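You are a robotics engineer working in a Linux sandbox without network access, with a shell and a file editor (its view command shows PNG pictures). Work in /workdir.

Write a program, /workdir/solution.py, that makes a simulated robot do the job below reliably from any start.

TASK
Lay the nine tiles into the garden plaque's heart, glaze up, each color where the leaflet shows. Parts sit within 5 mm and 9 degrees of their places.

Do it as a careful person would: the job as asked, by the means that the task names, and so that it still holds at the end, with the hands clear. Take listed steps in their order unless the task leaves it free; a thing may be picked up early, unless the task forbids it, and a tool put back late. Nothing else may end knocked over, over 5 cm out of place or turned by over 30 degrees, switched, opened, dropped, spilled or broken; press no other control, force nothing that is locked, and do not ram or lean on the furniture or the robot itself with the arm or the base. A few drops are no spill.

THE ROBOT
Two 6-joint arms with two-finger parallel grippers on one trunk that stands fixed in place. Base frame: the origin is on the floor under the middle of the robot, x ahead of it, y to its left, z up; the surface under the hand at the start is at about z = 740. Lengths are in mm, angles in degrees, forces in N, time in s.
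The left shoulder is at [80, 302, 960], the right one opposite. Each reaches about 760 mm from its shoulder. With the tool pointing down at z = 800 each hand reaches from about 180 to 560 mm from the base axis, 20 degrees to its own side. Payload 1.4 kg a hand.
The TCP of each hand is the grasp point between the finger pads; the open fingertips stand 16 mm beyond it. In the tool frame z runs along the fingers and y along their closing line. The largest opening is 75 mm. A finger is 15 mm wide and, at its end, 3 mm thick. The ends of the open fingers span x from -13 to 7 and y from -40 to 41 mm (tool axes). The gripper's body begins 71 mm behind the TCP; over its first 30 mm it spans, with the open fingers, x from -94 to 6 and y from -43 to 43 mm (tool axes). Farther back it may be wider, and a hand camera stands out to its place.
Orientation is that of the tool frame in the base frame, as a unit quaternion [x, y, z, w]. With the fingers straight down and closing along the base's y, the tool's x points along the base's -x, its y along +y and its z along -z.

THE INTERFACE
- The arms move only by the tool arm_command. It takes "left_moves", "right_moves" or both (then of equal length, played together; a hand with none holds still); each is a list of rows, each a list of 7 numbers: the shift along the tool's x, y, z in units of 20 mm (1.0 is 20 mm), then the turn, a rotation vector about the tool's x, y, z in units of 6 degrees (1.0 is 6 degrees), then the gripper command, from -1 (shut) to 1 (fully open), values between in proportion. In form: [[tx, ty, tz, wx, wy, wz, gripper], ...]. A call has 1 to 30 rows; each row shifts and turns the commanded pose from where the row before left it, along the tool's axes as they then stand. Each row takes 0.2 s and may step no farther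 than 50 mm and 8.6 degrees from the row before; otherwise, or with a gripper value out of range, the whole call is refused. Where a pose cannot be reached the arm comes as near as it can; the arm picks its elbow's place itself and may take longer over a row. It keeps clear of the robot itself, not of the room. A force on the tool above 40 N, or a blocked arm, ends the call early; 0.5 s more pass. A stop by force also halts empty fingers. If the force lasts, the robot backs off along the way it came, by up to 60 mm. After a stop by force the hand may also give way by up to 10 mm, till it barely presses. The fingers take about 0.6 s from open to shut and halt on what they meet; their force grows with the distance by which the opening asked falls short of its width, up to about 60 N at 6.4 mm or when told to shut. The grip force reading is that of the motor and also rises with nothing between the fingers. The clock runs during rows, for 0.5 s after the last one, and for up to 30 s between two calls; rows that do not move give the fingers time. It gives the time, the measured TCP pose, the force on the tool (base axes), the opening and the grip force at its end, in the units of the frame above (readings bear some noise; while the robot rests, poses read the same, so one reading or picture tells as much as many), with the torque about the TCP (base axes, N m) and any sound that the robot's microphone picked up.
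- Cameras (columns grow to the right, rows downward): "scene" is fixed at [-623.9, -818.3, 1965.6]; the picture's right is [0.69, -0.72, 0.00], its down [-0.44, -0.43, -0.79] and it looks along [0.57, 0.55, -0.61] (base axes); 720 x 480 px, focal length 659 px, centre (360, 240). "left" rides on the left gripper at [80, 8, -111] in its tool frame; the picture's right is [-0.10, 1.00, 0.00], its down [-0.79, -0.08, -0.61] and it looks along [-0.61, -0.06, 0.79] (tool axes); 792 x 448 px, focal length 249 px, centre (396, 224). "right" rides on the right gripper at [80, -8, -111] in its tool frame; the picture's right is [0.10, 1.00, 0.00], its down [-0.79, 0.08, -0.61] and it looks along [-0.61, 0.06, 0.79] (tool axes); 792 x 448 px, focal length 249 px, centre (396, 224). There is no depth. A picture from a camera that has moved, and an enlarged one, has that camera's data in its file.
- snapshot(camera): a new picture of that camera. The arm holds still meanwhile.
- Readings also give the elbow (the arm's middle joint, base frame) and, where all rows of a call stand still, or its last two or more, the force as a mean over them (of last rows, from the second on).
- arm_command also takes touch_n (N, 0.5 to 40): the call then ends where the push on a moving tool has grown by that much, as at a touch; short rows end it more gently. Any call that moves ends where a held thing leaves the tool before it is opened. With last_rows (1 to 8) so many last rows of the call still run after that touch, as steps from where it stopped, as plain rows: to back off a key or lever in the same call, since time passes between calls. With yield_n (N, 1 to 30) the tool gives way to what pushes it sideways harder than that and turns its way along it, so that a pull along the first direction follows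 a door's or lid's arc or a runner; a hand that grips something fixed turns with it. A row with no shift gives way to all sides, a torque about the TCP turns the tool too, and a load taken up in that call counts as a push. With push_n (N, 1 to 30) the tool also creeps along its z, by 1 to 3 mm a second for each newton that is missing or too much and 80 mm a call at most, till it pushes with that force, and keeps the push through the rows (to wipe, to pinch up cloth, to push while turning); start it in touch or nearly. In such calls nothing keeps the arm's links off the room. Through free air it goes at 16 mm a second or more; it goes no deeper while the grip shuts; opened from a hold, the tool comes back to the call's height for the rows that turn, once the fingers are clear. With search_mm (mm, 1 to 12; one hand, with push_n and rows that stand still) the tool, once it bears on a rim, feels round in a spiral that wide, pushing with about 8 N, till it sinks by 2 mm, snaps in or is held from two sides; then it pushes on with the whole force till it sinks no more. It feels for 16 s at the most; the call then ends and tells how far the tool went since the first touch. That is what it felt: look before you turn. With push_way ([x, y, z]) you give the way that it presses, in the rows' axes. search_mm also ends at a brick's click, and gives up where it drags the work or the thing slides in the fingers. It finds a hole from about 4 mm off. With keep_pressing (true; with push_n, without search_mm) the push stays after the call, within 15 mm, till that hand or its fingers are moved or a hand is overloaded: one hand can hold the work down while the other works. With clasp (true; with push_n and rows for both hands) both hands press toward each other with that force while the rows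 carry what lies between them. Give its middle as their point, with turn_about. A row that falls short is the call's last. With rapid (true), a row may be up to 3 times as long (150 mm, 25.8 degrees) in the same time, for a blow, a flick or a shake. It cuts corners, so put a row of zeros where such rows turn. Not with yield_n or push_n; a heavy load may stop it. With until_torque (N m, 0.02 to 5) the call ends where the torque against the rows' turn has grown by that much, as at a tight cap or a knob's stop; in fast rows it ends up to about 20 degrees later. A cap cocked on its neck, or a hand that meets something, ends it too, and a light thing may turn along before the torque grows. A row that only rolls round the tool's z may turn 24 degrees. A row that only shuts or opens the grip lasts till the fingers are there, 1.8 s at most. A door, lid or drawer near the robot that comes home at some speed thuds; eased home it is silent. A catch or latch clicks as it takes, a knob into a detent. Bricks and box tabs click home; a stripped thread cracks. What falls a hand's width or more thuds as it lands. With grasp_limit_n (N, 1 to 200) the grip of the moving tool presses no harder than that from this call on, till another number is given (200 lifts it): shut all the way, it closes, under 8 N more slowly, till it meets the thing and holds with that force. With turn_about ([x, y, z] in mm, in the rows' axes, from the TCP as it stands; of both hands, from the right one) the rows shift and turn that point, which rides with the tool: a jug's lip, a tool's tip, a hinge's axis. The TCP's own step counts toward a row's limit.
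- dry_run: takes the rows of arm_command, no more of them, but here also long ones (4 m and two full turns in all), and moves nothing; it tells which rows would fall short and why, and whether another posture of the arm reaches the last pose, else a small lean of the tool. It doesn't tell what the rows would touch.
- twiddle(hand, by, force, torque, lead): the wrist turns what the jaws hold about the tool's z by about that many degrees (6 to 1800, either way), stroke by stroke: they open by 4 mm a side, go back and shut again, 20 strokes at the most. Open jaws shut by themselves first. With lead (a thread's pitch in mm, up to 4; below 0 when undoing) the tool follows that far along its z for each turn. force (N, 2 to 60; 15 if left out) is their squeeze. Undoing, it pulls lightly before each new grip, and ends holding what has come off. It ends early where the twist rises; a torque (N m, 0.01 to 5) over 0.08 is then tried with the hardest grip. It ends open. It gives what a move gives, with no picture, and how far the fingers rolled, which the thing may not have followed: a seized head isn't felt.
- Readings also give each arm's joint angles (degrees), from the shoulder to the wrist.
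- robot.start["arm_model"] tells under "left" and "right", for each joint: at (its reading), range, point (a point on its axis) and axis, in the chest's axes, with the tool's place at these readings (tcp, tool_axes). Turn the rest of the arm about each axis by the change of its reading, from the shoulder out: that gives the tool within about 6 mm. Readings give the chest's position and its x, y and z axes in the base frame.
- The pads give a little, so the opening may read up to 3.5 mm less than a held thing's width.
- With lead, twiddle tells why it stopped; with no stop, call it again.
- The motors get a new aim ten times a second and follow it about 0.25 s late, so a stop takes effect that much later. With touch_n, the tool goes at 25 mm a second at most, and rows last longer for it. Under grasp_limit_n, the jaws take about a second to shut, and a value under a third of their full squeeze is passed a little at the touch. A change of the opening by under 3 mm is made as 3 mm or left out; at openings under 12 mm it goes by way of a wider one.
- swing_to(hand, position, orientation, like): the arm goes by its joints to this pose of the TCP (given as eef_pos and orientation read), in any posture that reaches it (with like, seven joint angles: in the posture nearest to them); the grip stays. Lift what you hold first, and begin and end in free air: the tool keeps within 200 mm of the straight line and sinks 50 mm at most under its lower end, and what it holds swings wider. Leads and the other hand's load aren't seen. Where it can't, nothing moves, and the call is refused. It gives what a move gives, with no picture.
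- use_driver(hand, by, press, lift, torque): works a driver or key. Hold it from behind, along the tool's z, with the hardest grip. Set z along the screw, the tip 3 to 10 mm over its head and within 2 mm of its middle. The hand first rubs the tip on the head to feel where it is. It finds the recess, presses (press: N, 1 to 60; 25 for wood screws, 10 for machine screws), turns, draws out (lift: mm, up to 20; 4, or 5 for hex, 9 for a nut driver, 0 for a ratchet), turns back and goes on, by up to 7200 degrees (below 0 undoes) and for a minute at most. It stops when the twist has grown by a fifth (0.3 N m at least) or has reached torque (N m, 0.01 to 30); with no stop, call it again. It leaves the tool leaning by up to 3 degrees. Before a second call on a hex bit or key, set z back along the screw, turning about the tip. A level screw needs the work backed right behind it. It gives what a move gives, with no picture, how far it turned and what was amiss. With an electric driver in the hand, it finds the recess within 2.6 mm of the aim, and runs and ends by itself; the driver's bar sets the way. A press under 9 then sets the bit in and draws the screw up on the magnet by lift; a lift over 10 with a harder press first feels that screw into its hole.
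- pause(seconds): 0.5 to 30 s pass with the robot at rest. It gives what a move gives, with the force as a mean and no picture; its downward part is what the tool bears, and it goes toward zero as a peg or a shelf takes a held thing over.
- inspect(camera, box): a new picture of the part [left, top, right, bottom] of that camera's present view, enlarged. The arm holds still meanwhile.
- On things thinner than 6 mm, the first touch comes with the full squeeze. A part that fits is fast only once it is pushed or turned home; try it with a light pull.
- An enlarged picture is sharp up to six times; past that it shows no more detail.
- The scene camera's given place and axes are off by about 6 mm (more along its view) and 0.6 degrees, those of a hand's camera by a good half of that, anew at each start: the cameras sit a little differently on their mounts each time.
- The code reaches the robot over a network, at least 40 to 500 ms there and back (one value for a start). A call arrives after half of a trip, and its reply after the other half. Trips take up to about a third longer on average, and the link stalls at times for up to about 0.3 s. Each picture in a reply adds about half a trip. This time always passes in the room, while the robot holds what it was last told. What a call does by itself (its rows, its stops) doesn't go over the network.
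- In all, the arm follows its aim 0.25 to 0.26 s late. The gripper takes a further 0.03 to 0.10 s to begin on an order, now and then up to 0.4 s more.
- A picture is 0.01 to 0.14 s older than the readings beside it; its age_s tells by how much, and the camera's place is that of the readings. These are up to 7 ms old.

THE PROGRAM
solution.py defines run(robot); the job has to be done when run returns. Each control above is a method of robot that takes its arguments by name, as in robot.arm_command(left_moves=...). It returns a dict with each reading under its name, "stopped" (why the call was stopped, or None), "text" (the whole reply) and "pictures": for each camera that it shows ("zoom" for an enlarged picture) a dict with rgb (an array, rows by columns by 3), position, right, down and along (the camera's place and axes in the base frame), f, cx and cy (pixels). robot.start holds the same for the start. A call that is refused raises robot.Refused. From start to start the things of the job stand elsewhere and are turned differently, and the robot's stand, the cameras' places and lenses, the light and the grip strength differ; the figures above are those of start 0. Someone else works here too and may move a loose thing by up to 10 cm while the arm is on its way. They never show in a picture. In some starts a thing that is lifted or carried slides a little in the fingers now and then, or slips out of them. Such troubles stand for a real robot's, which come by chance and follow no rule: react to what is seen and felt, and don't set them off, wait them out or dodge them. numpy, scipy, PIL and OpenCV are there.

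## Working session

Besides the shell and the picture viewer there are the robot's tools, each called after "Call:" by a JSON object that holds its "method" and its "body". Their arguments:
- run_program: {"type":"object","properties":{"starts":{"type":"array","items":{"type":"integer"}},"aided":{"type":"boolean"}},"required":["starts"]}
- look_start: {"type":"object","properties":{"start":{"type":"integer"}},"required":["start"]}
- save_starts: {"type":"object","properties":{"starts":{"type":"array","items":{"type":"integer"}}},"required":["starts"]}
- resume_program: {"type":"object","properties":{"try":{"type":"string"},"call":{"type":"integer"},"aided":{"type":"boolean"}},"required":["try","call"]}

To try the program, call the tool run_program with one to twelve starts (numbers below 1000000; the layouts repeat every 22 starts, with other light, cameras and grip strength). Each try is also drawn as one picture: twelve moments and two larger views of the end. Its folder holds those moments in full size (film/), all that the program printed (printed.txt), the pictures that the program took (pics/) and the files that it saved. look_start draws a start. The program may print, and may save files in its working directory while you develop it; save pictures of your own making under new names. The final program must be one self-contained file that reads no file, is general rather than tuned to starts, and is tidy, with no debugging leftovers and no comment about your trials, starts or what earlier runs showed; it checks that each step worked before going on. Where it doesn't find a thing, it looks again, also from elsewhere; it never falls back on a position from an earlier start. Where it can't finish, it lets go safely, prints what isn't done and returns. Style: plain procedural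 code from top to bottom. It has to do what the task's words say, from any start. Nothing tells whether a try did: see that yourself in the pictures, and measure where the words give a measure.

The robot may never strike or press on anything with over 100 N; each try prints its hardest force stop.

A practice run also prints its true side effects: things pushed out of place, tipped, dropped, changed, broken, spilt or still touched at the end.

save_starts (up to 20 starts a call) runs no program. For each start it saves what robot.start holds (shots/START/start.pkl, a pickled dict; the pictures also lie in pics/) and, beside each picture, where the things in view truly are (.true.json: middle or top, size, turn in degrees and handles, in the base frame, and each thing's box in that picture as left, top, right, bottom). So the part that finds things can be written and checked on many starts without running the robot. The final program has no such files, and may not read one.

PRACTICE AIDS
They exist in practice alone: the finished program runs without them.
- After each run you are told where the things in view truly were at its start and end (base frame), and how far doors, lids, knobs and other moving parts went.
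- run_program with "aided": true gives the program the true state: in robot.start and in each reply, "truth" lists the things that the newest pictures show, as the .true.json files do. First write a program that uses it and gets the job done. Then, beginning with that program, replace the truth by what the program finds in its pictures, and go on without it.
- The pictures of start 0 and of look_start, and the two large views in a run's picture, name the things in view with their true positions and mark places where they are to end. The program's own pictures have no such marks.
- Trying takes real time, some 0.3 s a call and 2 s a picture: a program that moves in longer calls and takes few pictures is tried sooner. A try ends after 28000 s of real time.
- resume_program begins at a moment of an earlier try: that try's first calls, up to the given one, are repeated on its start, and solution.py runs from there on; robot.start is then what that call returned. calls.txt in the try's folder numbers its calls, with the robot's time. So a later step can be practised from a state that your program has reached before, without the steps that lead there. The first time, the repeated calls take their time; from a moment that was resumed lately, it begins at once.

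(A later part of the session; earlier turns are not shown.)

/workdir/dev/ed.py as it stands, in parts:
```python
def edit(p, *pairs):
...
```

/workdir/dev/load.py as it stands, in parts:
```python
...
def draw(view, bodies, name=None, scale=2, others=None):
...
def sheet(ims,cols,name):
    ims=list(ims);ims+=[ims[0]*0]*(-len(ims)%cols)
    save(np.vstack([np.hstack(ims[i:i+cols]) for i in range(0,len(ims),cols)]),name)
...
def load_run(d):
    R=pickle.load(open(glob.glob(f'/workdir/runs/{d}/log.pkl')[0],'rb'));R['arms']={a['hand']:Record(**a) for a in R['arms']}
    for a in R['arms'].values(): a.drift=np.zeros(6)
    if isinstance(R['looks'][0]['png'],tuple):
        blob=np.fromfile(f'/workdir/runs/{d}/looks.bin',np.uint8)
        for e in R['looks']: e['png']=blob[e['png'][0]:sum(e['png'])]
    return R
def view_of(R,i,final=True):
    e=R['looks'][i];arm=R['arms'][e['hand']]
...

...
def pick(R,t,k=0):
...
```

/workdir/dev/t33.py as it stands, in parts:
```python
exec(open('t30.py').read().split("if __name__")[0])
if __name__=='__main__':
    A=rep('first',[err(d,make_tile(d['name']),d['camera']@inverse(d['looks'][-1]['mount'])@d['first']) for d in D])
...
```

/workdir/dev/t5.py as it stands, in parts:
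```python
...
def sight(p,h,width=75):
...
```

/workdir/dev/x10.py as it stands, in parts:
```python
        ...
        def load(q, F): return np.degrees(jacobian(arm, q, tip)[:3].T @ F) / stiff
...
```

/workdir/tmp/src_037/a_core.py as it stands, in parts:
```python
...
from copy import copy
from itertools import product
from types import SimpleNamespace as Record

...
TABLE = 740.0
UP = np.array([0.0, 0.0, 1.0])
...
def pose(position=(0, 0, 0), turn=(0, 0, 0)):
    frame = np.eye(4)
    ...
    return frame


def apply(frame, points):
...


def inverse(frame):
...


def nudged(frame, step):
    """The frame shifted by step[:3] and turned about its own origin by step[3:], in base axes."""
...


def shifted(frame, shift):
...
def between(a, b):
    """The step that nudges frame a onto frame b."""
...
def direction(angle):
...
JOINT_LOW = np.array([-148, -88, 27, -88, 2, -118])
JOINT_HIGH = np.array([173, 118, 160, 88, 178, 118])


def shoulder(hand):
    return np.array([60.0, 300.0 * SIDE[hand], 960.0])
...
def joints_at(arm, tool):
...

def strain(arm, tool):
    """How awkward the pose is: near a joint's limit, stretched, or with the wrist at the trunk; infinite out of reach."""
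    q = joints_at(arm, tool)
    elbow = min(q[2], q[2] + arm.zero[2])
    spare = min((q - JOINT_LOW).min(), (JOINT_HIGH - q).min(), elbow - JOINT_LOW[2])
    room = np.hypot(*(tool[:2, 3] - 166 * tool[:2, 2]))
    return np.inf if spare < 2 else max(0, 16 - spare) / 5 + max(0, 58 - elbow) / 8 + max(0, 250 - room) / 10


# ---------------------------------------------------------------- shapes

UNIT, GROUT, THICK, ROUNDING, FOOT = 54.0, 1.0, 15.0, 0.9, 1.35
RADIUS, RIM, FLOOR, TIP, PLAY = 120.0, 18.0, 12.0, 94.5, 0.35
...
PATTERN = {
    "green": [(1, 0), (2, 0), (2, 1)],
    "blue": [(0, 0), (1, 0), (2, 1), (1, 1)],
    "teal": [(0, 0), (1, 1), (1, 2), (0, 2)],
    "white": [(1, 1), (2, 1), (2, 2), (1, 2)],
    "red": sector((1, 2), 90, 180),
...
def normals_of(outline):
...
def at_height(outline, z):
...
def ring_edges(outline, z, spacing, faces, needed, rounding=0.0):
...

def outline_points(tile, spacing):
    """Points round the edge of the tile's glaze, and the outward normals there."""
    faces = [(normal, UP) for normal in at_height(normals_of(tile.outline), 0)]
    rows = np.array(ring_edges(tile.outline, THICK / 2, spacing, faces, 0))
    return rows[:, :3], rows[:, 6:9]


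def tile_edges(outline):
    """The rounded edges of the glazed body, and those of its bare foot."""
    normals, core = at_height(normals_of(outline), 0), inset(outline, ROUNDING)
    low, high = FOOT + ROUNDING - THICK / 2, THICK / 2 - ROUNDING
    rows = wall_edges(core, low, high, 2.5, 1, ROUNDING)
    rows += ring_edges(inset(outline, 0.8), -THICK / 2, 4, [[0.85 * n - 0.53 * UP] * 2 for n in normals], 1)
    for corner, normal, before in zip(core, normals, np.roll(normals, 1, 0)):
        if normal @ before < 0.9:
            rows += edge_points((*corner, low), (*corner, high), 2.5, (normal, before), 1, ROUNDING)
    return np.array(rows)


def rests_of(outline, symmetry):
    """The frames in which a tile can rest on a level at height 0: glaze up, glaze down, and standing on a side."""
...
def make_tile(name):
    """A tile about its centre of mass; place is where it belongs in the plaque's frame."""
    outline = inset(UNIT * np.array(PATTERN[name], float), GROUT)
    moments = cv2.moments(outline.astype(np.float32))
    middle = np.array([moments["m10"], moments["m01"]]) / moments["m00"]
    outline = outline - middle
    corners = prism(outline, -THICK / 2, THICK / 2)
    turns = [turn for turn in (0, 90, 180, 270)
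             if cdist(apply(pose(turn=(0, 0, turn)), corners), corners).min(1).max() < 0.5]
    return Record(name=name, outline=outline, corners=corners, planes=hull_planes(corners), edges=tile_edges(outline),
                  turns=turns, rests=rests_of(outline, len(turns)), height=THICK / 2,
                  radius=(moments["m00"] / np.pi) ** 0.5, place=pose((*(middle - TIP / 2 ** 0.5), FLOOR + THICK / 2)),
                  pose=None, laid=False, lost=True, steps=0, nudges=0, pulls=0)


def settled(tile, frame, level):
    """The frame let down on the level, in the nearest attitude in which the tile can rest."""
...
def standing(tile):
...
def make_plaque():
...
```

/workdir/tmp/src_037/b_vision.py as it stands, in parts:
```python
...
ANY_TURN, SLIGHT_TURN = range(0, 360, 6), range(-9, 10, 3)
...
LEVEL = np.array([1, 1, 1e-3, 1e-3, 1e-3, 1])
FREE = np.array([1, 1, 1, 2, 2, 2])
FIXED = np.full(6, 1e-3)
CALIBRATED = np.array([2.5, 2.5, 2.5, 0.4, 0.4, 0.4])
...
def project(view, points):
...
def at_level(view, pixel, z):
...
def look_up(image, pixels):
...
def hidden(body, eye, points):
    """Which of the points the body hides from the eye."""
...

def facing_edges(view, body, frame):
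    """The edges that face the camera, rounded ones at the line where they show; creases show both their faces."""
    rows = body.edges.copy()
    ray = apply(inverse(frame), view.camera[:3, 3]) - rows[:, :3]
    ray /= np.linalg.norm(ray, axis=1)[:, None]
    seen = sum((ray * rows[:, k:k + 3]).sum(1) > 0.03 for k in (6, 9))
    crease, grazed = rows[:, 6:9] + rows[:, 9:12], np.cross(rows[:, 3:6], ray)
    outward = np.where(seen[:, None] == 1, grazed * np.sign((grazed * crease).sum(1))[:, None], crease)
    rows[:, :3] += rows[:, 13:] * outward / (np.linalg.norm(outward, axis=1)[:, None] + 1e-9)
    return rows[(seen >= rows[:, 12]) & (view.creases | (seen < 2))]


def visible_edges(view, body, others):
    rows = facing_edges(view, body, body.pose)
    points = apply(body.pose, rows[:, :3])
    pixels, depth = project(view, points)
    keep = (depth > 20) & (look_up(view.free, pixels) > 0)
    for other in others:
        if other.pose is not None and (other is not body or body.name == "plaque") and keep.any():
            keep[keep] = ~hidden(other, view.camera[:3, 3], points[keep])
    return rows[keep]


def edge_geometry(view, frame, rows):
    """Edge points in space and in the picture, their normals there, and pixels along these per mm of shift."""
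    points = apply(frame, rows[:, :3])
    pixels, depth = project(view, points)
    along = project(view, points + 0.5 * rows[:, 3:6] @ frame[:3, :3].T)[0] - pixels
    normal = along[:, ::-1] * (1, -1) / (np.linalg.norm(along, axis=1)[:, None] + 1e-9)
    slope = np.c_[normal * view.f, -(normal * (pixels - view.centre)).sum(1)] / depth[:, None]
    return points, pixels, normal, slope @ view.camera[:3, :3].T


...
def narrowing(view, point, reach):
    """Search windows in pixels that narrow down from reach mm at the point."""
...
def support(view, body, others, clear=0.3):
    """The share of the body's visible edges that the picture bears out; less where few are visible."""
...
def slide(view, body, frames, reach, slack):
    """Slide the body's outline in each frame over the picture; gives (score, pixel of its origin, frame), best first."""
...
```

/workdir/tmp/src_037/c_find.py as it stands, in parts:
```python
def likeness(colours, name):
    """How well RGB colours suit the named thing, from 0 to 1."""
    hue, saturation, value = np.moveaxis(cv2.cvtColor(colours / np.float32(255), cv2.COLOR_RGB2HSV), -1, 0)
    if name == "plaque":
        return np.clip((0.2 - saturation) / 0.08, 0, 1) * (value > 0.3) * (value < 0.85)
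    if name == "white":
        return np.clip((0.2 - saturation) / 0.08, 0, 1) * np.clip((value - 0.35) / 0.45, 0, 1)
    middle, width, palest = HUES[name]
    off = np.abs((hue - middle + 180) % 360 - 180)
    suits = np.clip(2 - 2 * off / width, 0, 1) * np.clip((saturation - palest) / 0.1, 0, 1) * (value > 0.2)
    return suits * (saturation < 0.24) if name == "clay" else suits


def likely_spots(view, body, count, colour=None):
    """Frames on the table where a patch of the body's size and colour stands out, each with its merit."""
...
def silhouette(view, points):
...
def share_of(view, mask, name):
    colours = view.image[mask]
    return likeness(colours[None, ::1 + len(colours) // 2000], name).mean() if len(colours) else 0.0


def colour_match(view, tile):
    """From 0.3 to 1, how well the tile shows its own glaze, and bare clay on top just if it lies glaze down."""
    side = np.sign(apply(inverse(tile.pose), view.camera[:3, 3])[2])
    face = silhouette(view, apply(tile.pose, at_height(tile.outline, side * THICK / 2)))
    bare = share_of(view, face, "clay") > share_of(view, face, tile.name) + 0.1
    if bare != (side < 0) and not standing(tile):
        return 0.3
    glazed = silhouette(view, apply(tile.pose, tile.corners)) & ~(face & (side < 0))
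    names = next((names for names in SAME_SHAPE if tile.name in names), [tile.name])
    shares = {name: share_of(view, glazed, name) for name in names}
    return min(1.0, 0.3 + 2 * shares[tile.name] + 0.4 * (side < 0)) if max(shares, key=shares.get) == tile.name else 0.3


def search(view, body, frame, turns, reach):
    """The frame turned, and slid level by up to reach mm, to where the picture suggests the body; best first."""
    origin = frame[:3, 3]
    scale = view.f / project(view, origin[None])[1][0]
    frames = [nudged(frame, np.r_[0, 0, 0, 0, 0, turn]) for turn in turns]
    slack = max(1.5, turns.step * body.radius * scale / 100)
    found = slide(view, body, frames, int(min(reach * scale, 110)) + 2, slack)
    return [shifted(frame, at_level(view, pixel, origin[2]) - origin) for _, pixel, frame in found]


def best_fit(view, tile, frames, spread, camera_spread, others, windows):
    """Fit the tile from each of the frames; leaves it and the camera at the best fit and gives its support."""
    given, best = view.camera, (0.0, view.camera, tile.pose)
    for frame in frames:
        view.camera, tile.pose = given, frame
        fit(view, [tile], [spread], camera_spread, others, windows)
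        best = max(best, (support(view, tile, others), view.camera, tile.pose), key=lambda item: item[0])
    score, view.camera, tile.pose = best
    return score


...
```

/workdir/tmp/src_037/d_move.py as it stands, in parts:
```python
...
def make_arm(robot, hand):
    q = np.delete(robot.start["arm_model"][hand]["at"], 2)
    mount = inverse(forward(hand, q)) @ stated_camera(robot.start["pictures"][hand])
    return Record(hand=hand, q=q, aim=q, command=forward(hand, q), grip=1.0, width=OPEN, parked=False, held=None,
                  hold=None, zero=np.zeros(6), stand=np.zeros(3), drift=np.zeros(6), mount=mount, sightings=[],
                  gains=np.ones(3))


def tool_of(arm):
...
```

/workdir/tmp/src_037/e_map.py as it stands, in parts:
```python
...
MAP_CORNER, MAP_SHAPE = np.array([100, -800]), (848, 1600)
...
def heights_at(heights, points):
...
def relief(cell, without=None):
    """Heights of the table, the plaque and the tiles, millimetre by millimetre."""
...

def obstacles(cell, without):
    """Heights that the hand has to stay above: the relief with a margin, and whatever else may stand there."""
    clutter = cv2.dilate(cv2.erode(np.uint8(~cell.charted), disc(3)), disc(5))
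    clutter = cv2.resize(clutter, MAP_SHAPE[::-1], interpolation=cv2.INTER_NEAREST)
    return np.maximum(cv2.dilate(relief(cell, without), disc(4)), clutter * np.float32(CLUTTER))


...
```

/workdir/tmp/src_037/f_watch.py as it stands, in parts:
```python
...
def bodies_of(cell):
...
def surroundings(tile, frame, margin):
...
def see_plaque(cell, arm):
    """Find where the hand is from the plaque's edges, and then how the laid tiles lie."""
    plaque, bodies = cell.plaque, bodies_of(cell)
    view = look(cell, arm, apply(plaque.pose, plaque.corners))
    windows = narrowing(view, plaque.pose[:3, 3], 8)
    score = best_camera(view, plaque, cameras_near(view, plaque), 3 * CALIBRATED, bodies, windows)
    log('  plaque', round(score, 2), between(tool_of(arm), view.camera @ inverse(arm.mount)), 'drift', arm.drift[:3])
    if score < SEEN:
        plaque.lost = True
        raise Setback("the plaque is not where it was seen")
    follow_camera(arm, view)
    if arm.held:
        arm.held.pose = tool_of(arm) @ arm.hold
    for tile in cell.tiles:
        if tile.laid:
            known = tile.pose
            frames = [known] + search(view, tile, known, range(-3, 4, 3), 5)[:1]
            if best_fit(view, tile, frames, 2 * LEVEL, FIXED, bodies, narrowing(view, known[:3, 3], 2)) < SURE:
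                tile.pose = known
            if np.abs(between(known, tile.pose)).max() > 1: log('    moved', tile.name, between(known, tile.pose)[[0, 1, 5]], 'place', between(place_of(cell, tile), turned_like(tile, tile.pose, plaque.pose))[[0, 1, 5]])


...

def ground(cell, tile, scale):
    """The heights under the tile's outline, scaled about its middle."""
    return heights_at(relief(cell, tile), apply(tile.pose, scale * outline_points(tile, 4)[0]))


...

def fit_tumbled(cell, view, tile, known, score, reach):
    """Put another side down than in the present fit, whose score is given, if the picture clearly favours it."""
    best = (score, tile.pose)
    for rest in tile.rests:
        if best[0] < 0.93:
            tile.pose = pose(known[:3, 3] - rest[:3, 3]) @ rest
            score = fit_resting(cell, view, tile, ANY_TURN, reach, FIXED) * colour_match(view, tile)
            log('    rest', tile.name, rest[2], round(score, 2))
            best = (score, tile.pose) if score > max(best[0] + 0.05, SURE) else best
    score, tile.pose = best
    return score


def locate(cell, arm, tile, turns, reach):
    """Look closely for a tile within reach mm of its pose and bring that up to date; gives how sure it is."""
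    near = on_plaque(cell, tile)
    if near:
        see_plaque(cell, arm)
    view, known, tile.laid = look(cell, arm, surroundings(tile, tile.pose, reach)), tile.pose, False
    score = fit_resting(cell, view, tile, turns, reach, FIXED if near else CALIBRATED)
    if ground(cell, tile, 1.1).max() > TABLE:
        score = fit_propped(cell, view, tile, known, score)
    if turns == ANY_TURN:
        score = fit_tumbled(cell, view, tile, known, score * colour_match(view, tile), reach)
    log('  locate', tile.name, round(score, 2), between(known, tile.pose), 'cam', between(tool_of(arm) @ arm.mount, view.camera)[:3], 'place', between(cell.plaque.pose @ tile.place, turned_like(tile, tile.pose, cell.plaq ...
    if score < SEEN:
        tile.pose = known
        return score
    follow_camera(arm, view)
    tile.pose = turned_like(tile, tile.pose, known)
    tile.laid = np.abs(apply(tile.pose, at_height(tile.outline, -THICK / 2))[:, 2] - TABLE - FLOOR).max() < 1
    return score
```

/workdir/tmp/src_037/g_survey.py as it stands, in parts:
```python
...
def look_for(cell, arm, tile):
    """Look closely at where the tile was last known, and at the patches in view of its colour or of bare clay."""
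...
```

```bash
cd /workdir; cat dev/ed.py; cat > /tmp/e1.py <<'E'
import sys; sys.path.insert(0,'/workdir/dev')
from ed import edit
edit('src/a_core.py',
 ('''JOINT_HIGH = np.array([173, 118, 160, 88, 178, 118])
''','''JOINT_HIGH = np.array([173, 118, 160, 88, 178, 118])
# The robot keeps its hands' outermost points, given in the tool frame, clear of its stand's front and top.
BULGES, STAND_FRONT, STAND_TOP = np.array([(80.0, 0, -100), (-80, 40, -50), (-80, -40, -50)]), 195.0, 905.0
'''),
 (('def strain(arm, tool):','# ---------------------------------------------------------------- shapes'),
'''def strain(arm, tool):
    """How awkward the pose is: near a limit, stretched, or like one that has failed; infinite out of reach."""
    q, bulges = joints_at(arm, tool), apply(tool, BULGES)
    elbow = min(q[2], q[2] + arm.zero[2])
    room = np.maximum(bulges[:, 0] - STAND_FRONT, bulges[:, 2] - STAND_TOP).min()
    spare = min((q - JOINT_LOW).min(), (JOINT_HIGH - q).min(), elbow - JOINT_LOW[2], room / 1.5 + 2)
    failures = sum(np.exp(-(((tool - failed) / (0.4, 0.4, 0.4, 25)) ** 2).sum()) for failed in arm.failures)
    return np.inf if spare < 2 else max(0, 16 - spare) / 5 + max(0, 58 - elbow) / 8 + 5 * failures


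'''),
 ('''                  pose=None, laid=False, lost=True, steps=0, nudges=0, pulls=0)''',
  '''                  pose=None, laid=False, lost=True, steps=0, nudges=0, pulls=0)'''),
)
E
grep -n "def edit" -A22 dev/ed.py | head -5 >/dev/null; python3 /tmp/e1.py; grep -n "def strain" -A14 src/a_core.py
```

```text
def edit(p, *pairs):
    p='/workdir/'+p; s=open(p).read()
    for a,b in pairs:
        if isinstance(a,tuple):
            i=s.index(a[0]); j=s.index(a[1],i) if a[1] else len(s); s=s[:i]+b+s[j:]
        else:
            assert a in s,(p,a); s=s.replace(a,b)
    open(p,'w').write(s)
115:def strain(arm, tool):
116-    """How awkward the pose is: near a limit, stretched, or like one that has failed; infinite out of reach."""
117-    q, bulges = joints_at(arm, tool), apply(tool, BULGES)
118-    elbow = min(q[2], q[2] + arm.zero[2])
119-    room = np.maximum(bulges[:, 0] - STAND_FRONT, bulges[:, 2] - STAND_TOP).min()
120-    spare = min((q - JOINT_LOW).min(), (JOINT_HIGH - q).min(), elbow - JOINT_LOW[2], room / 1.5 + 2)
121-    failures = sum(np.exp(-(((tool - failed) / (0.4, 0.4, 0.4, 25)) ** 2).sum()) for failed in arm.failures)
122-    return np.inf if spare < 2 else max(0, 16 - spare) / 5 + max(0, 58 - elbow) / 8 + 5 * failures
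123-
124-
125-# ---------------------------------------------------------------- shapes
126-
127-UNIT, GROUT, THICK, ROUNDING, FOOT = 54.0, 1.0, 15.0, 0.9, 1.35
128-RADIUS, RIM, FLOOR, TIP, PLAY = 120.0, 18.0, 12.0, 94.5, 0.35
129-PAD, CORNER = np.array([2.0, 0.0, 13.0]), np.array([6.5, 0.0, 15.6])
```

```bash
cd /workdir; cat > /tmp/e2.py <<'E'
import sys; sys.path.insert(0,'/workdir/dev')
from ed import edit
edit('src/a_core.py',
 ('''from itertools import product
''','''from functools import partial
from itertools import product
'''),
 (('def outline_points(tile, spacing):','def tile_edges'),'''def outline_points(outline, spacing):
    """Points round the edge of a tile's glaze, and the outward normals there."""
    faces = [(normal, UP) for normal in at_height(normals_of(outline), 0)]
    rows = np.array(ring_edges(outline, THICK / 2, spacing, faces, 0))
    return rows[:, :3], rows[:, 6:9]


'''),
 ('''                  turns=turns, rests=rests_of(outline, len(turns)), height=THICK / 2,
''','''                  brim=outline_points(outline, 4)[0], turns=turns, rests=rests_of(outline, len(turns)), height=THICK / 2,
'''))
edit('src/b_vision.py',
 ('def facing_edges(view, body, frame):','''def sunk(tile, others):
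    """Whether the tile's pose has it reach into the plaque or into another tile."""
    core = apply(tile.pose, np.vstack([tile.brim * (0.8, 0.8, z) for z in (-0.55, 0.55)]))
    return any(hidden(other, tile.pose[:3, 3] + 500 * UP * (other.name == "plaque"), core).any()
               for other in others if other is not tile and not other.lost)


def in_sight(view, points, others):
    """Which of the points are in the picture, and hidden neither by the hand nor by one of the bodies."""
    pixels, depth = project(view, points)
    seen = (depth > 20) & (look_up(view.free, pixels) > 0)
    for other in others:
        if other.pose is not None and seen.any():
            seen[seen] = ~hidden(other, view.camera[:3, 3], points[seen])
    return seen


def mostly_shown(view, tile, others):
    return in_sight(view, apply(tile.pose, tile.brim), [other for other in others if other is not tile]).mean() > 0.6


def facing_edges(view, body, frame):'''),
 (('''    points = apply(body.pose, rows[:, :3])
    pixels, depth = project(view, points)
    keep''','def edge_geometry'),'''    others = [other for other in others if other is not body or body.name == "plaque"]
    return rows[in_sight(view, apply(body.pose, rows[:, :3]), others)]


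'''))
edit('src/c_find.py',
 ('''    if bare != (side < 0) and not standing(tile):
''','''    if bare != (side < 0) and not standing(tile) or not mostly_shown(view, tile, []):
'''),
 (('def search(view, body, frame, turns, reach):','def best_fit'),'''def search(view, body, frame, turns, reach, settle=np.asarray):
    """The frame turned, settled, and slid level by up to reach mm to where the picture suggests the body; best first."""
    scale = view.f / project(view, frame[None, :3, 3])[1][0]
    frames = [settle(nudged(frame, np.r_[0, 0, 0, 0, 0, turn])) for turn in turns]
    slack = max(1.5, turns.step * body.radius * scale / 100)
    found = slide(view, body, frames, int(min(reach * scale, 110)) + 2, slack)
    return [shifted(frame, at_level(view, pixel, frame[2, 3]) - frame[:3, 3]) for _, pixel, frame in found]


'''),
 ('''        best = max(best, (support(view, tile, others), view.camera, tile.pose), key=lambda item: item[0])
    score, view.camera, tile.pose = best''','''        score = support(view, tile, others) * (0.75 if sunk(tile, others) else 1)
        best = max(best, (score, view.camera, tile.pose), key=lambda item: item[0])
    score, view.camera, tile.pose = best'''))
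edit('src/e_map.py',
 ('def obstacles(cell, without):','''def tipped(heights, tile, frame):
    """The frame of a tile that lies on a face, let down on the relief and tipped as that makes it."""
    side = np.sign(frame[2, 2])
    sole = np.vstack([tile.brim * (scale, scale, -side) for scale in (0.9, 0.6, 0.3)])
    for _ in range(2):
        points = apply(frame, sole)
        planes = ConvexHull(np.vstack([np.c_[points[:, :2] - frame[:2, 3], heights_at(heights, points)], -UP])).equations
        normal, offset = np.split(min(planes[planes[:, 2] > 0.01], key=lambda plane: -plane[3] / plane[2]), [3])
        tilt = np.degrees(np.cross(side * frame[:3, 2], normal)).clip(-30, 30)
        frame = nudged(frame, np.r_[0, 0, (THICK / 2 - offset) / max(normal[2], 0.7) - frame[2, 3], tilt])
    return frame


def obstacles(cell, without):'''))
edit('src/f_watch.py',
 ('''        if tile.laid:
            known = tile.pose''','''        if tile.laid and mostly_shown(view, tile, bodies):
            known = tile.pose'''),
 (('def ground(cell, tile, scale):','def fit_tumbled'),'''def ground(heights, tile, frame, scale):
    """The heights under the tile's outline, scaled about its middle."""
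    return heights_at(heights, apply(frame, scale * tile.brim))


def let_down(view, tile, frame, level):
    """The frame settled on the level, along the line of sight."""
    pixel, frame = project(view, frame[None, :3, 3])[0][0], settled(tile, frame, level)
    frame[:3, 3] = at_level(view, pixel, frame[2, 3])
    return frame


def fit_resting(cell, view, tile, turns, reach, camera_spread):
    """Fit the tile resting on any level that is under it."""
    heights, frames, levels = relief(cell, tile), [], TABLE + np.array([0, FLOOR, THICK, RIM, FLOOR + THICK])
    starts = [let_down(view, tile, tile.pose, level) for level in levels]
    shares = [np.mean(np.abs(ground(heights, tile, start, 0.85) - level) < 1) for start, level in zip(starts, levels)]
    for start, share in zip(starts, shares):
        if share >= min(0.25, max(shares)):
            frames += [start] + search(view, tile, start, turns, reach)[:3]
    return best_fit(view, tile, frames, 6 * LEVEL, camera_spread, bodies_of(cell), narrowing(view, start[:3, 3], 2.5))


def fit_propped(cell, view, tile, known, turns, score):
    """Put a tilted fit in place of the flat one, whose score is given, if the picture clearly favours it."""
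    heights, flat, frames = relief(cell, tile), tile.pose, [tile.pose, known]
    if max(ground(heights, tile, frame, 1.2).max() for frame in frames) == TABLE:
        return score
    windows = narrowing(view, flat[:3, 3], 3)
    if score < 0.9 and not standing(tile):
        start = let_down(view, tile, known, ground(heights, tile, flat, 1).mean() + 3)
        for angle in range(0, 360, 45):
            frames += [nudged(flat, np.r_[0, 0, rise, tilt * direction(angle)]) for rise, tilt in ((3, 7), (7, 16))]
            beside = shifted(start, (6 + angle % 90 / 6) * direction(angle))
            frames += search(view, tile, beside, turns, 16, partial(tipped, heights, tile))[:2]
    tilted = best_fit(view, tile, frames, 3 * FREE, FIXED, bodies_of(cell), windows)
    log('  propped? flat %.2f tilted %.2f' % (score, tilted), between(flat, tile.pose))
    if tilted < score + 0.05:
        tile.pose = flat
        return score
    flat = let_down(view, tile, tile.pose, np.quantile(ground(heights, tile, tile.pose, 0.85), 0.5, method="nearest"))
    raised = apply(tile.pose - flat, tile.corners)[:, 2]
    if np.ptp(raised) < 3.5 and np.abs(raised).min() < 4.5:
        best_fit(view, tile, [flat], 6 * LEVEL, FIXED, bodies_of(cell), windows)
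    return tilted


'''),
 ('''    if ground(cell, tile, 1.1).max() > TABLE:
        score = fit_propped(cell, view, tile, known, score)
''','''    score = fit_propped(cell, view, tile, known, turns, score)
'''))
s=open('/workdir/src/h_plan.py').read().replace('outline_points(tile, ','outline_points(tile.outline, '); open('/workdir/src/h_plan.py','w').write(s)
edit('src/d_move.py',('''                  gains=np.ones(3))''','''                  gains=np.ones(3), goal=None, failures=[])'''))
E
python3 /tmp/e2.py; grep -n "outline_points" src/*.py | cut -c1-110
cat >> dev/load.py <<'E'

class Replay:
    """cell + look emulation from the looks recorded at one arm pose"""
    def __init__(self,run,t,R=None):
        self.R=R=R or load_run(run); i=pick(R,t); e=R['looks'][i]
        self.ids=[j for j,x in enumerate(R['looks']) if x['hand']==e['hand'] and abs(x['t']-e['t'])<0.01]
        first=R['looks'][self.ids[0]]; self.truth=e['truth']
        B=[make_plaque()]+[make_tile(n) for n in PATTERN]
        for b in B: b.pose=first['poses'][b.name]; b.laid=b.name in first['laid']; b.lost=b.pose is None
        arms=[copy(a) for a in R['arms'].values()]
        for a in arms: a.failures=[]; a.goal=None; a.held=None; a.drift=np.zeros(6)
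        self.arm=arm=[a for a in arms if a.hand==e['hand']][0]; arm.q=e['q']; arm.width=e['width']; arm.mount=e['mount']
        arm.drift=between(tool_of(arm),first['camera']@inverse(arm.mount))
        self.cell=Record(arms=arms,plaque=B[0],tiles=B[1:],charted=np.ones(np.array(MAP_SHAPE)//4,bool),survey=[]); self.T={b.name:b for b in B}
    def look(self,cell,arm,around=None):
        best=None
        for j in self.ids:
            v=view_of(self.R,j,False); v.camera=tool_of(arm)@arm.mount
            if around is None: key=-v.f
            else:
                px=project(v,around.mean(0)+0.72*(around-around.mean(0)))[0]
                key=(round(((px>0)&(px<(792,448))).all(1).mean(),1),v.f)
            if best is None or key>best[0]: best=(key,v)
        self.view=best[1]
        return best[1]
E
cat > dev/bench1.py <<'E'
exec(open('/workdir/dev/load.py').read())
import re
from multiprocessing import Pool
def log(*a): pass
def cases(run):
    L=open(f'/workdir/runs/{run}/log.txt').read().split('\n'); out=[]; name=None
    for l in L:
        m=re.search(r'PLAN (?:topple )?(\w+)',l)
        if m and 'None None None' not in l: name=m[1]
        if 'SETBACK dropped' in l or 'left the tool' in l and 'SETBACK' in l: out.append([run,name,float(l[:6]),None])
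        if out and out[-1][3] is None and ' locate '+out[-1][1] in l and float(l[:6])>out[-1][2]: out[-1][3]=float(l[:6])
    return [c for c in out if c[3]]
def one(c):
    global look
    run,name,t0,t=c; rp=Replay(run,t); look=rp.look; tile=rp.T[name]; tile.lost=True; tile.laid=False
    tic=time.process_time()
    try: look_for(rp.cell,rp.arm,tile)
    except Setback as e: return c,str(e),None
    tic=time.process_time()-tic
    v=rp.look(rp.cell,rp.arm,surroundings(tile,tile.pose,5)); s=support(v,tile,bodies_of(rp.cell))
    im=draw(v,[tile],scale=1,others=bodies_of(rp.cell)); p=project(v,tile.pose[None,:3,3])[0][0]; k=v.f/project(v,tile.pose[None,:3,3])[1][0]
    z=2.0/k; im=cv2.warpAffine(im,np.array([[-z,0,130+z*p[0]],[0,-z,110+z*p[1]]]),(260,220),flags=cv2.INTER_AREA)
    cv2.putText(im,'%s %s %d'%(run[-3:],name,t),(3,14),0,.5,(255,255,0),1); cv2.putText(im,('LOST ' if tile.lost else '')+'%.2f up%.2f z%.0f %.0fs'%(s,tile.pose[2,2],tile.pose[2,3]-740,tic),(3,214),0,.5,(255,0,0) if tile.lost else (0,0,0),2 if tile.lost else 1)
    return c,'',im
if __name__=='__main__':
    cv2.setNumThreads(1)
    C=[c for r in sys.argv[1:] for d in sorted(glob.glob('/workdir/runs/'+r+'*')) for c in cases(d.split('/')[-1])]
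    with Pool(min(6,os.cpu_count())) as p: res=p.map(one,C,1)
    for c,m,im in res:
        if m: print(c,m)
    sheet([im for _,_,im in res if im is not None],7,'a')
E
nproc; cd dev; time OMP_NUM_THREADS=1 python3 bench1.py 037
```

```text
src/a_core.py:201:def outline_points(outline, spacing):
src/a_core.py:239:                  brim=outline_points(outline, 4)[0], turns=turns, rests=rests_of(outline, l
src/h_plan.py:47:    points, normals = outline_points(tile.outline, 0.5)
src/h_plan.py:194:    points, normals = outline_points(tile.outline, 7)
src/h_plan.py:242:    points, normals = outline_points(tile.outline, 6)
2
real	1m39.052s
user	3m6.930s
sys	0m3.015s
```

View /workdir/tmp/a.png

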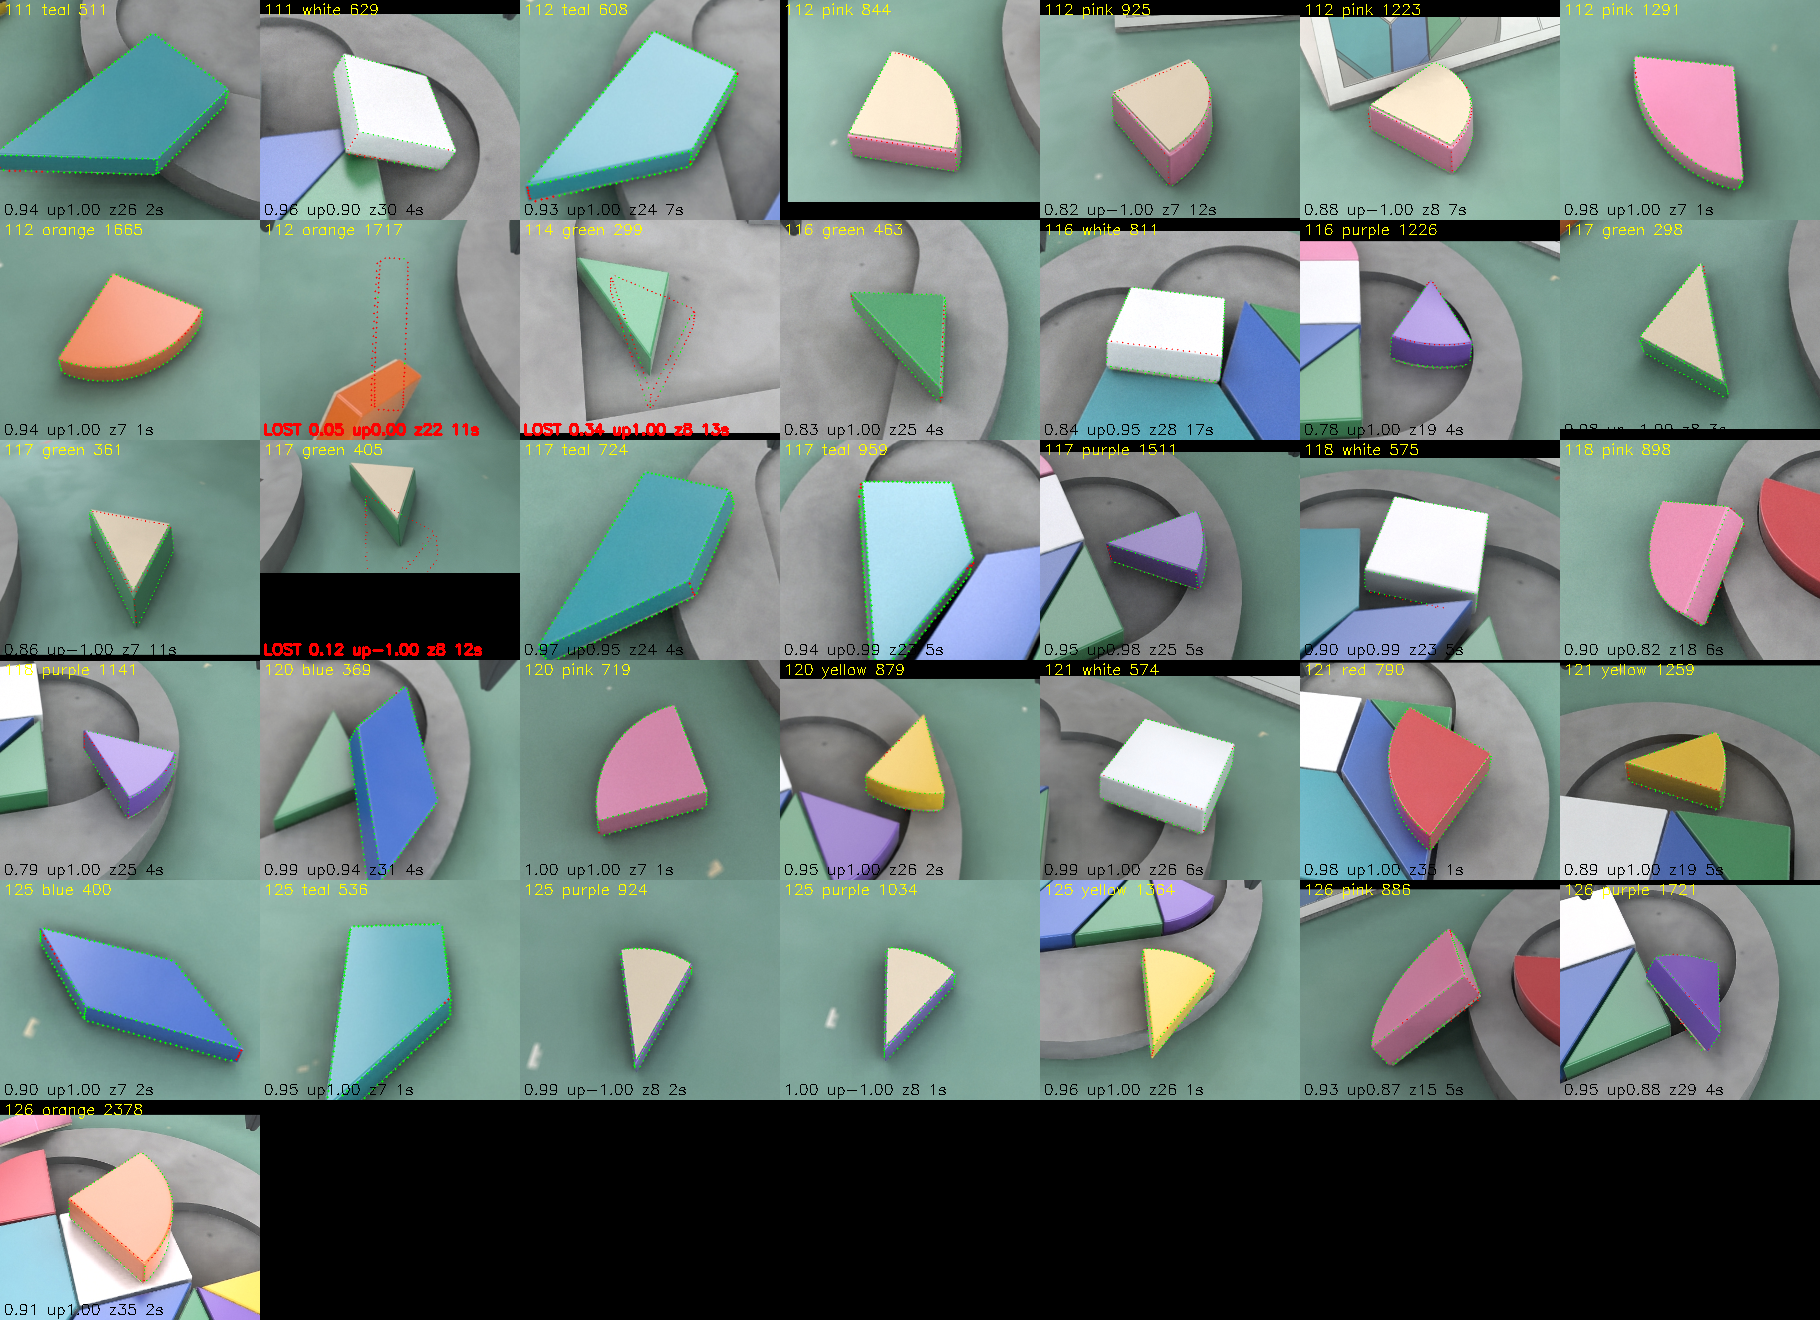

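```bash
cd /workdir/dev; cat > /tmp/t4.py <<'E'
exec(open('load.py').read())
for run,t,name in (('037_start112',1717,'orange'),('037_start114',299.6,'green')):
    rp=Replay(run,t); look=rp.look; tile=rp.T[name]; tile.lost=True
    _cm=colour_match
    def log(*a):
        if 'rest' in a[0] or 'locate' in a[0]: print(*a[:5], 'xy',tile.pose[:2,3])
    look_for(rp.cell,rp.arm,tile)
    print([ (x['name'],x['middle']) for x in rp.truth if name+' mosaic' in x['name']])
v=rp.look(0,rp.arm,surroundings(tile,pose((541,16,760)),5))
tile.pose=pose((541,16,759.5)); print(fit_resting(rp.cell,v,tile,ANY_TURN,20,CALIBRATED),colour_match(v,tile))
face=silhouette(v,apply(tile.pose,at_height(tile.outline,7.5))); body=silhouette(v,apply(tile.pose,tile.corners))&~face
for m in face,body: print(np.median(cv2.cvtColor(v.image[m][None]/np.float32(255),cv2.COLOR_RGB2HSV)[0],0))
E
python3 /tmp/t4.py | cut -c1-150
```

```text
  locate orange 1.0 [   2.11   -6.53   -0.     -0.     -0.   -149.76] cam xy [340.11  45.47]Traceback (most recent call last):
  File "/tmp/t4.py", line 8, in <module>
    print([ (x['name'],x['middle']) for x in rp.truth if name+' mosaic' in x['name']])
                       ~^^^^^^^^^^
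KeyError: 'middle'
```

```bash
cd /workdir/dev; sed -i "s/1717,/1718,/; s/print(\[ (x\['name'\],x\['middle'\]) for x in/print([x for x in/" /tmp/t4.py; python3 /tmp/t4.py | cut -c1-130 | sed 's/  */ /g'
```

```text
 rest orange [0. 0. 1. 7.5] 0.34 xy [344.48 -19.41]
 rest orange [ 0. 0. -1. 7.5] 0.1 xy [351.92 -17.36]
 rest orange [ 0. 1. 0. 21.9] 0.41 xy [338.72 -19.24]
 rest orange [-0.75 -0.66 0. 20.56] 0.69 xy [343.11 -17.16]
 rest orange [-0.66 -0.75 0. 20.56] 0.56 xy [343.48 -18.6 ]
 rest orange [ 1. 0. 0. 21.9] 0.48 xy [338.28 -18.12]
 locate orange 0.34 [-0.61 -6.15 -0. -0. 0. 59.08] cam xy [349.39 -18.15]
 rest orange [0. 0. 1. 7.5] 0.18 xy [322.05 -3.63]
 rest orange [ 0. 0. -1. 7.5] 0.08 xy [339.06 -22.86]
 rest orange [ 0. 1. 0. 21.9] 0.34 xy [334.27 -20.53]
 rest orange [-0.75 -0.66 0. 20.56] 0.48 xy [341.29 -19.33]
 rest orange [-0.66 -0.75 0. 20.56] 0.49 xy [340.29 -18.33]
 rest orange [ 1. 0. 0. 21.9] 0.35 xy [340.44 -21.29]
 locate orange 0.17 [12. 16.35 -0. 0. 0. -0.44] cam xy [322. -3.65]
 rest orange [0. 0. 1. 7.5] 0.19 xy [369.58 2.99]
 rest orange [ 0. 0. -1. 7.5] 0.08 xy [385.34 -37.55]
 rest orange [ 0. 1. 0. 21.9] 0.31 xy [358.05 -19.84]
 rest orange [-0.75 -0.66 0. 20.56] 0.32 xy [348.89 -16.13]
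 rest orange [-0.66 -0.75 0. 20.56] 0.31 xy [351.1 -17.05]
 rest orange [ 1. 0. 0. 21.9] 0.31 xy [354.3 -19.67]
 locate orange 0.09 [ 10.98 7.93 9.54 -35.57 -1.65 145.99] cam xy [400.98 -0.07]
 rest orange [0. 0. 1. 7.5] 0.08 xy [406.12 4.6 ]
 rest orange [ 0. 0. -1. 7.5] 0.06 xy [405.75 3.08]
 rest orange [ 0. 1. 0. 21.9] 0.23 xy [412.11 1.37]
 rest orange [-0.75 -0.66 0. 20.56] 0.08 xy [424.65 10.62]
 rest orange [-0.66 -0.75 0. 20.56] 0.06 xy [408.69 -5.15]
 rest orange [ 1. 0. 0. 21.9] 0.09 xy [424.5 10.76]
 locate orange 0.09 [ 41.31 4.4 0. -0. 0. 172.56] cam xy [425.76 11.38]
[{'name': 'orange mosaic tile', 'centre': [339.0, -34.0, 755.0], 'size': [52.0, 52.0, 15.0], 'yaw': -174.0, 'tilt': 90, 'foot_top_
 rest green [0. 0. 1. 7.5] 0.43 xy [522.76 -33.96]
 rest green [ 0. 0. -1. 7.5] 0.26 xy [523.78 -33.3 ]
 rest green [ 0. 1. 0. 16.86] 0.45 xy [489.36 -40.61]
 rest green [-1. 0. 0. 16.86] 0.25 xy [513.35 -20.07]
 rest green [ 0.71 -0.71 0. 11.92] 0.45 xy [509.07 -20.05]
 locate green 0.43 [ -3.24 -33.96 12. 0. -0. 23.47] cam xy [522.76 -33.96]
 rest green [0. 0. 1. 7.5] 0.22 xy [523.38 -32.23]
 rest green [ 0. 0. -1. 7.5] 0.16 xy [523.6 -32.73]
 rest green [ 0. 1. 0. 16.86] 0.46 xy [496.15 -33.3 ]
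 rest green [-1. 0. 0. 16.86] 0.17 xy [483.15 -60.22]
 rest green [ 0.71 -0.71 0. 11.92] 0.38 xy [521.02 -46.13]
 locate green 0.36 [-0.11 12.59 12. 0. -0. 15.46] cam xy [522.74 -33.9 ]
 rest green [0. 0. 1. 7.5] 0.13 xy [ 924.42 -120.02]
 rest green [ 0. 0. -1. 7.5] 0.18 xy [ 892.22 -102.54]
 rest green [ 0. 1. 0. 16.86] 0.23 xy [ 890.81 -114.16]
 rest green [-1. 0. 0. 16.86] 0.23 xy [ 891.49 -112.98]
 rest green [ 0.71 -0.71 0. 11.92] 0.27 xy [ 889.72 -111.94]
 locate green 0.14 [ 72.99 -7.41 -0. -0. -0. -33.14] cam xy [ 938.99 -123.41]
 rest green [0. 0. 1. 7.5] 0.23 xy [848.47 65.27]
 rest green [ 0. 0. -1. 7.5] 0.24 xy [852.49 67.63]
 rest green [ 0. 1. 0. 16.86] 0.55 xy [815.46 20.81]
 rest green [-1. 0. 0. 16.86] 0.53 xy [838.43 31.77]
 rest green [ 0.71 -0.71 0. 11.92] 0.23 xy [861.5 38.94]
 locate green 0.23 [-17.52 13.27 -0. 0. -0. -8.41] cam xy [848.48 65.27]
 rest green [0. 0. 1. 7.5] 0.21 xy [ 852.33 -254.3 ]
 rest green [ 0. 0. -1. 7.5] 0.15 xy [ 904.35 -282.17]
 rest green [ 0. 1. 0. 16.86] 0.41 xy [ 848.48 -259.71]
 rest green [-1. 0. 0. 16.86] 0.17 xy [ 847.62 -258.13]
 rest green [ 0.71 -0.71 0. 11.92] 0.16 xy [ 858.42 -261.4 ]
 locate green 0.2 [-13.52 17.52 -0. -0. -0. 101.71] cam xy [ 852.48 -254.48]
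[{'name': 'green mosaic tile', 'centre': [515.0, -25.0, 760.0], 'size': [51.0, 51.0, 15.0], 'yaw': 24.0, 'tilt': 0, 'foot_top_z': 
0.6170212765957447 0.3640647828578949
[144.44 0.03 0.66]
[146.04 0.23 0.62]
```

```bash
cd /workdir/dev; cat > /tmp/e3.py <<'E'
import sys; sys.path.insert(0,'/workdir/dev')
from ed import edit
edit('src/c_find.py',
 ('''def likeness(colours, name):
    """How well RGB colours suit the named thing, from 0 to 1."""''','''def likeness(colours, name, pale=1.0):
    """How well RGB colours suit the named thing, from 0 to 1; a saturation above pale will do for any glaze."""'''),
 ('np.clip((saturation - palest) / 0.1, 0, 1) * (value > 0.2)','np.clip((saturation - min(pale, palest)) / 0.1, 0, 1) * (value > 0.2)'),
 ('len(colours) // 2000], name).mean()','len(colours) // 2000], name, 0.2).mean()'))
E
python3 /tmp/e3.py; grep "locate orange" ../runs/037_start112/log.txt | awk '$1>1700{print $1}' | uniq | paste -sd' '; cat > /tmp/t4.py <<'E'
exec(open('load.py').read())
R=load_run('037_start112'); ims=[]
for t in map(float,sys.argv[1:]):
    rp=Replay('037_start112',t,R); look=rp.look; tile=rp.T['orange']; tile.lost=True; tile.pose=pose((345,-25,747.5))
    def log(*a):
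        if 'rest' in a[0] or 'locate' in a[0]: print(*a[:4], 'xy',tile.pose[:2,3])
    tile.pose=likely_spots(rp.look(0,rp.arm),tile,1)[0][1]; print(tile.pose[:3,3])
    locate(rp.cell,rp.arm,tile,ANY_TURN,25)
    ims.append(draw(rp.view,[tile],scale=1))
sheet(ims,2,'a')
E
```

```text
1717.4 1737.1 1823.4 1849.3 1872.8 1897.2 1993.5 2019.5 2042.8 2065.6
```

```bash
cd /workdir/dev; python3 /tmp/t4.py 1717.4 1737.1 1823.4 1849.3 | cut -c1-130 | sed 's/  */ /g' | grep -v "0. 0. -1\|0. 0. 1"
```

```text
[350. -12. 747.5]
 rest orange [ 0. 1. 0. 21.9] 0.41 xy [338.72 -19.24]
 rest orange [-0.75 -0.66 0. 20.56] 0.69 xy [343.11 -17.16]
 rest orange [-0.66 -0.75 0. 20.56] 0.56 xy [343.48 -18.6 ]
 rest orange [ 1. 0. 0. 21.9] 0.48 xy [338.28 -18.12]
 locate orange 0.34 [-0.61 -6.15 -0. -0. 0. 59.08] xy [349.39 -18.15]
[346. -12. 747.5]
 rest orange [ 0. 1. 0. 21.9] 0.4 xy [344.68 -18.41]
 rest orange [-0.75 -0.66 0. 20.56] 0.76 xy [345.46 -18.53]
 rest orange [-0.66 -0.75 0. 20.56] 0.67 xy [346.14 -19.78]
 rest orange [ 1. 0. 0. 21.9] 0.42 xy [339.38 -21.18]
 locate orange 0.34 [ 0.35 0.78 0. 0. -0. -126.27] xy [346.35 -11.22]
[346. -40. 747.5]
 rest orange [ 0. 1. 0. 21.9] 0.42 xy [336.43 -20.51]
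 rest orange [-0.75 -0.66 0. 20.56] 0.57 xy [341.7 -20.17]
 rest orange [-0.66 -0.75 0. 20.56] 0.66 xy [342.58 -21.02]
 rest orange [ 1. 0. 0. 21.9] 0.41 xy [342.91 -20.37]
 locate orange 0.4 [-1.14 10.6 -0. 0. -0. 54.16] xy [344.86 -29.4 ]
[ 150. -700. 747.5]
 rest orange [ 0. 1. 0. 21.9] 0.5 xy [ 157.95 -703.54]
 rest orange [-0.75 -0.66 0. 20.56] 0.44 xy [ 153.91 -736.44]
 rest orange [-0.66 -0.75 0. 20.56] 0.42 xy [ 154.44 -732.99]
 rest orange [ 1. 0. 0. 21.9] 0.5 xy [ 151.41 -688.52]
```

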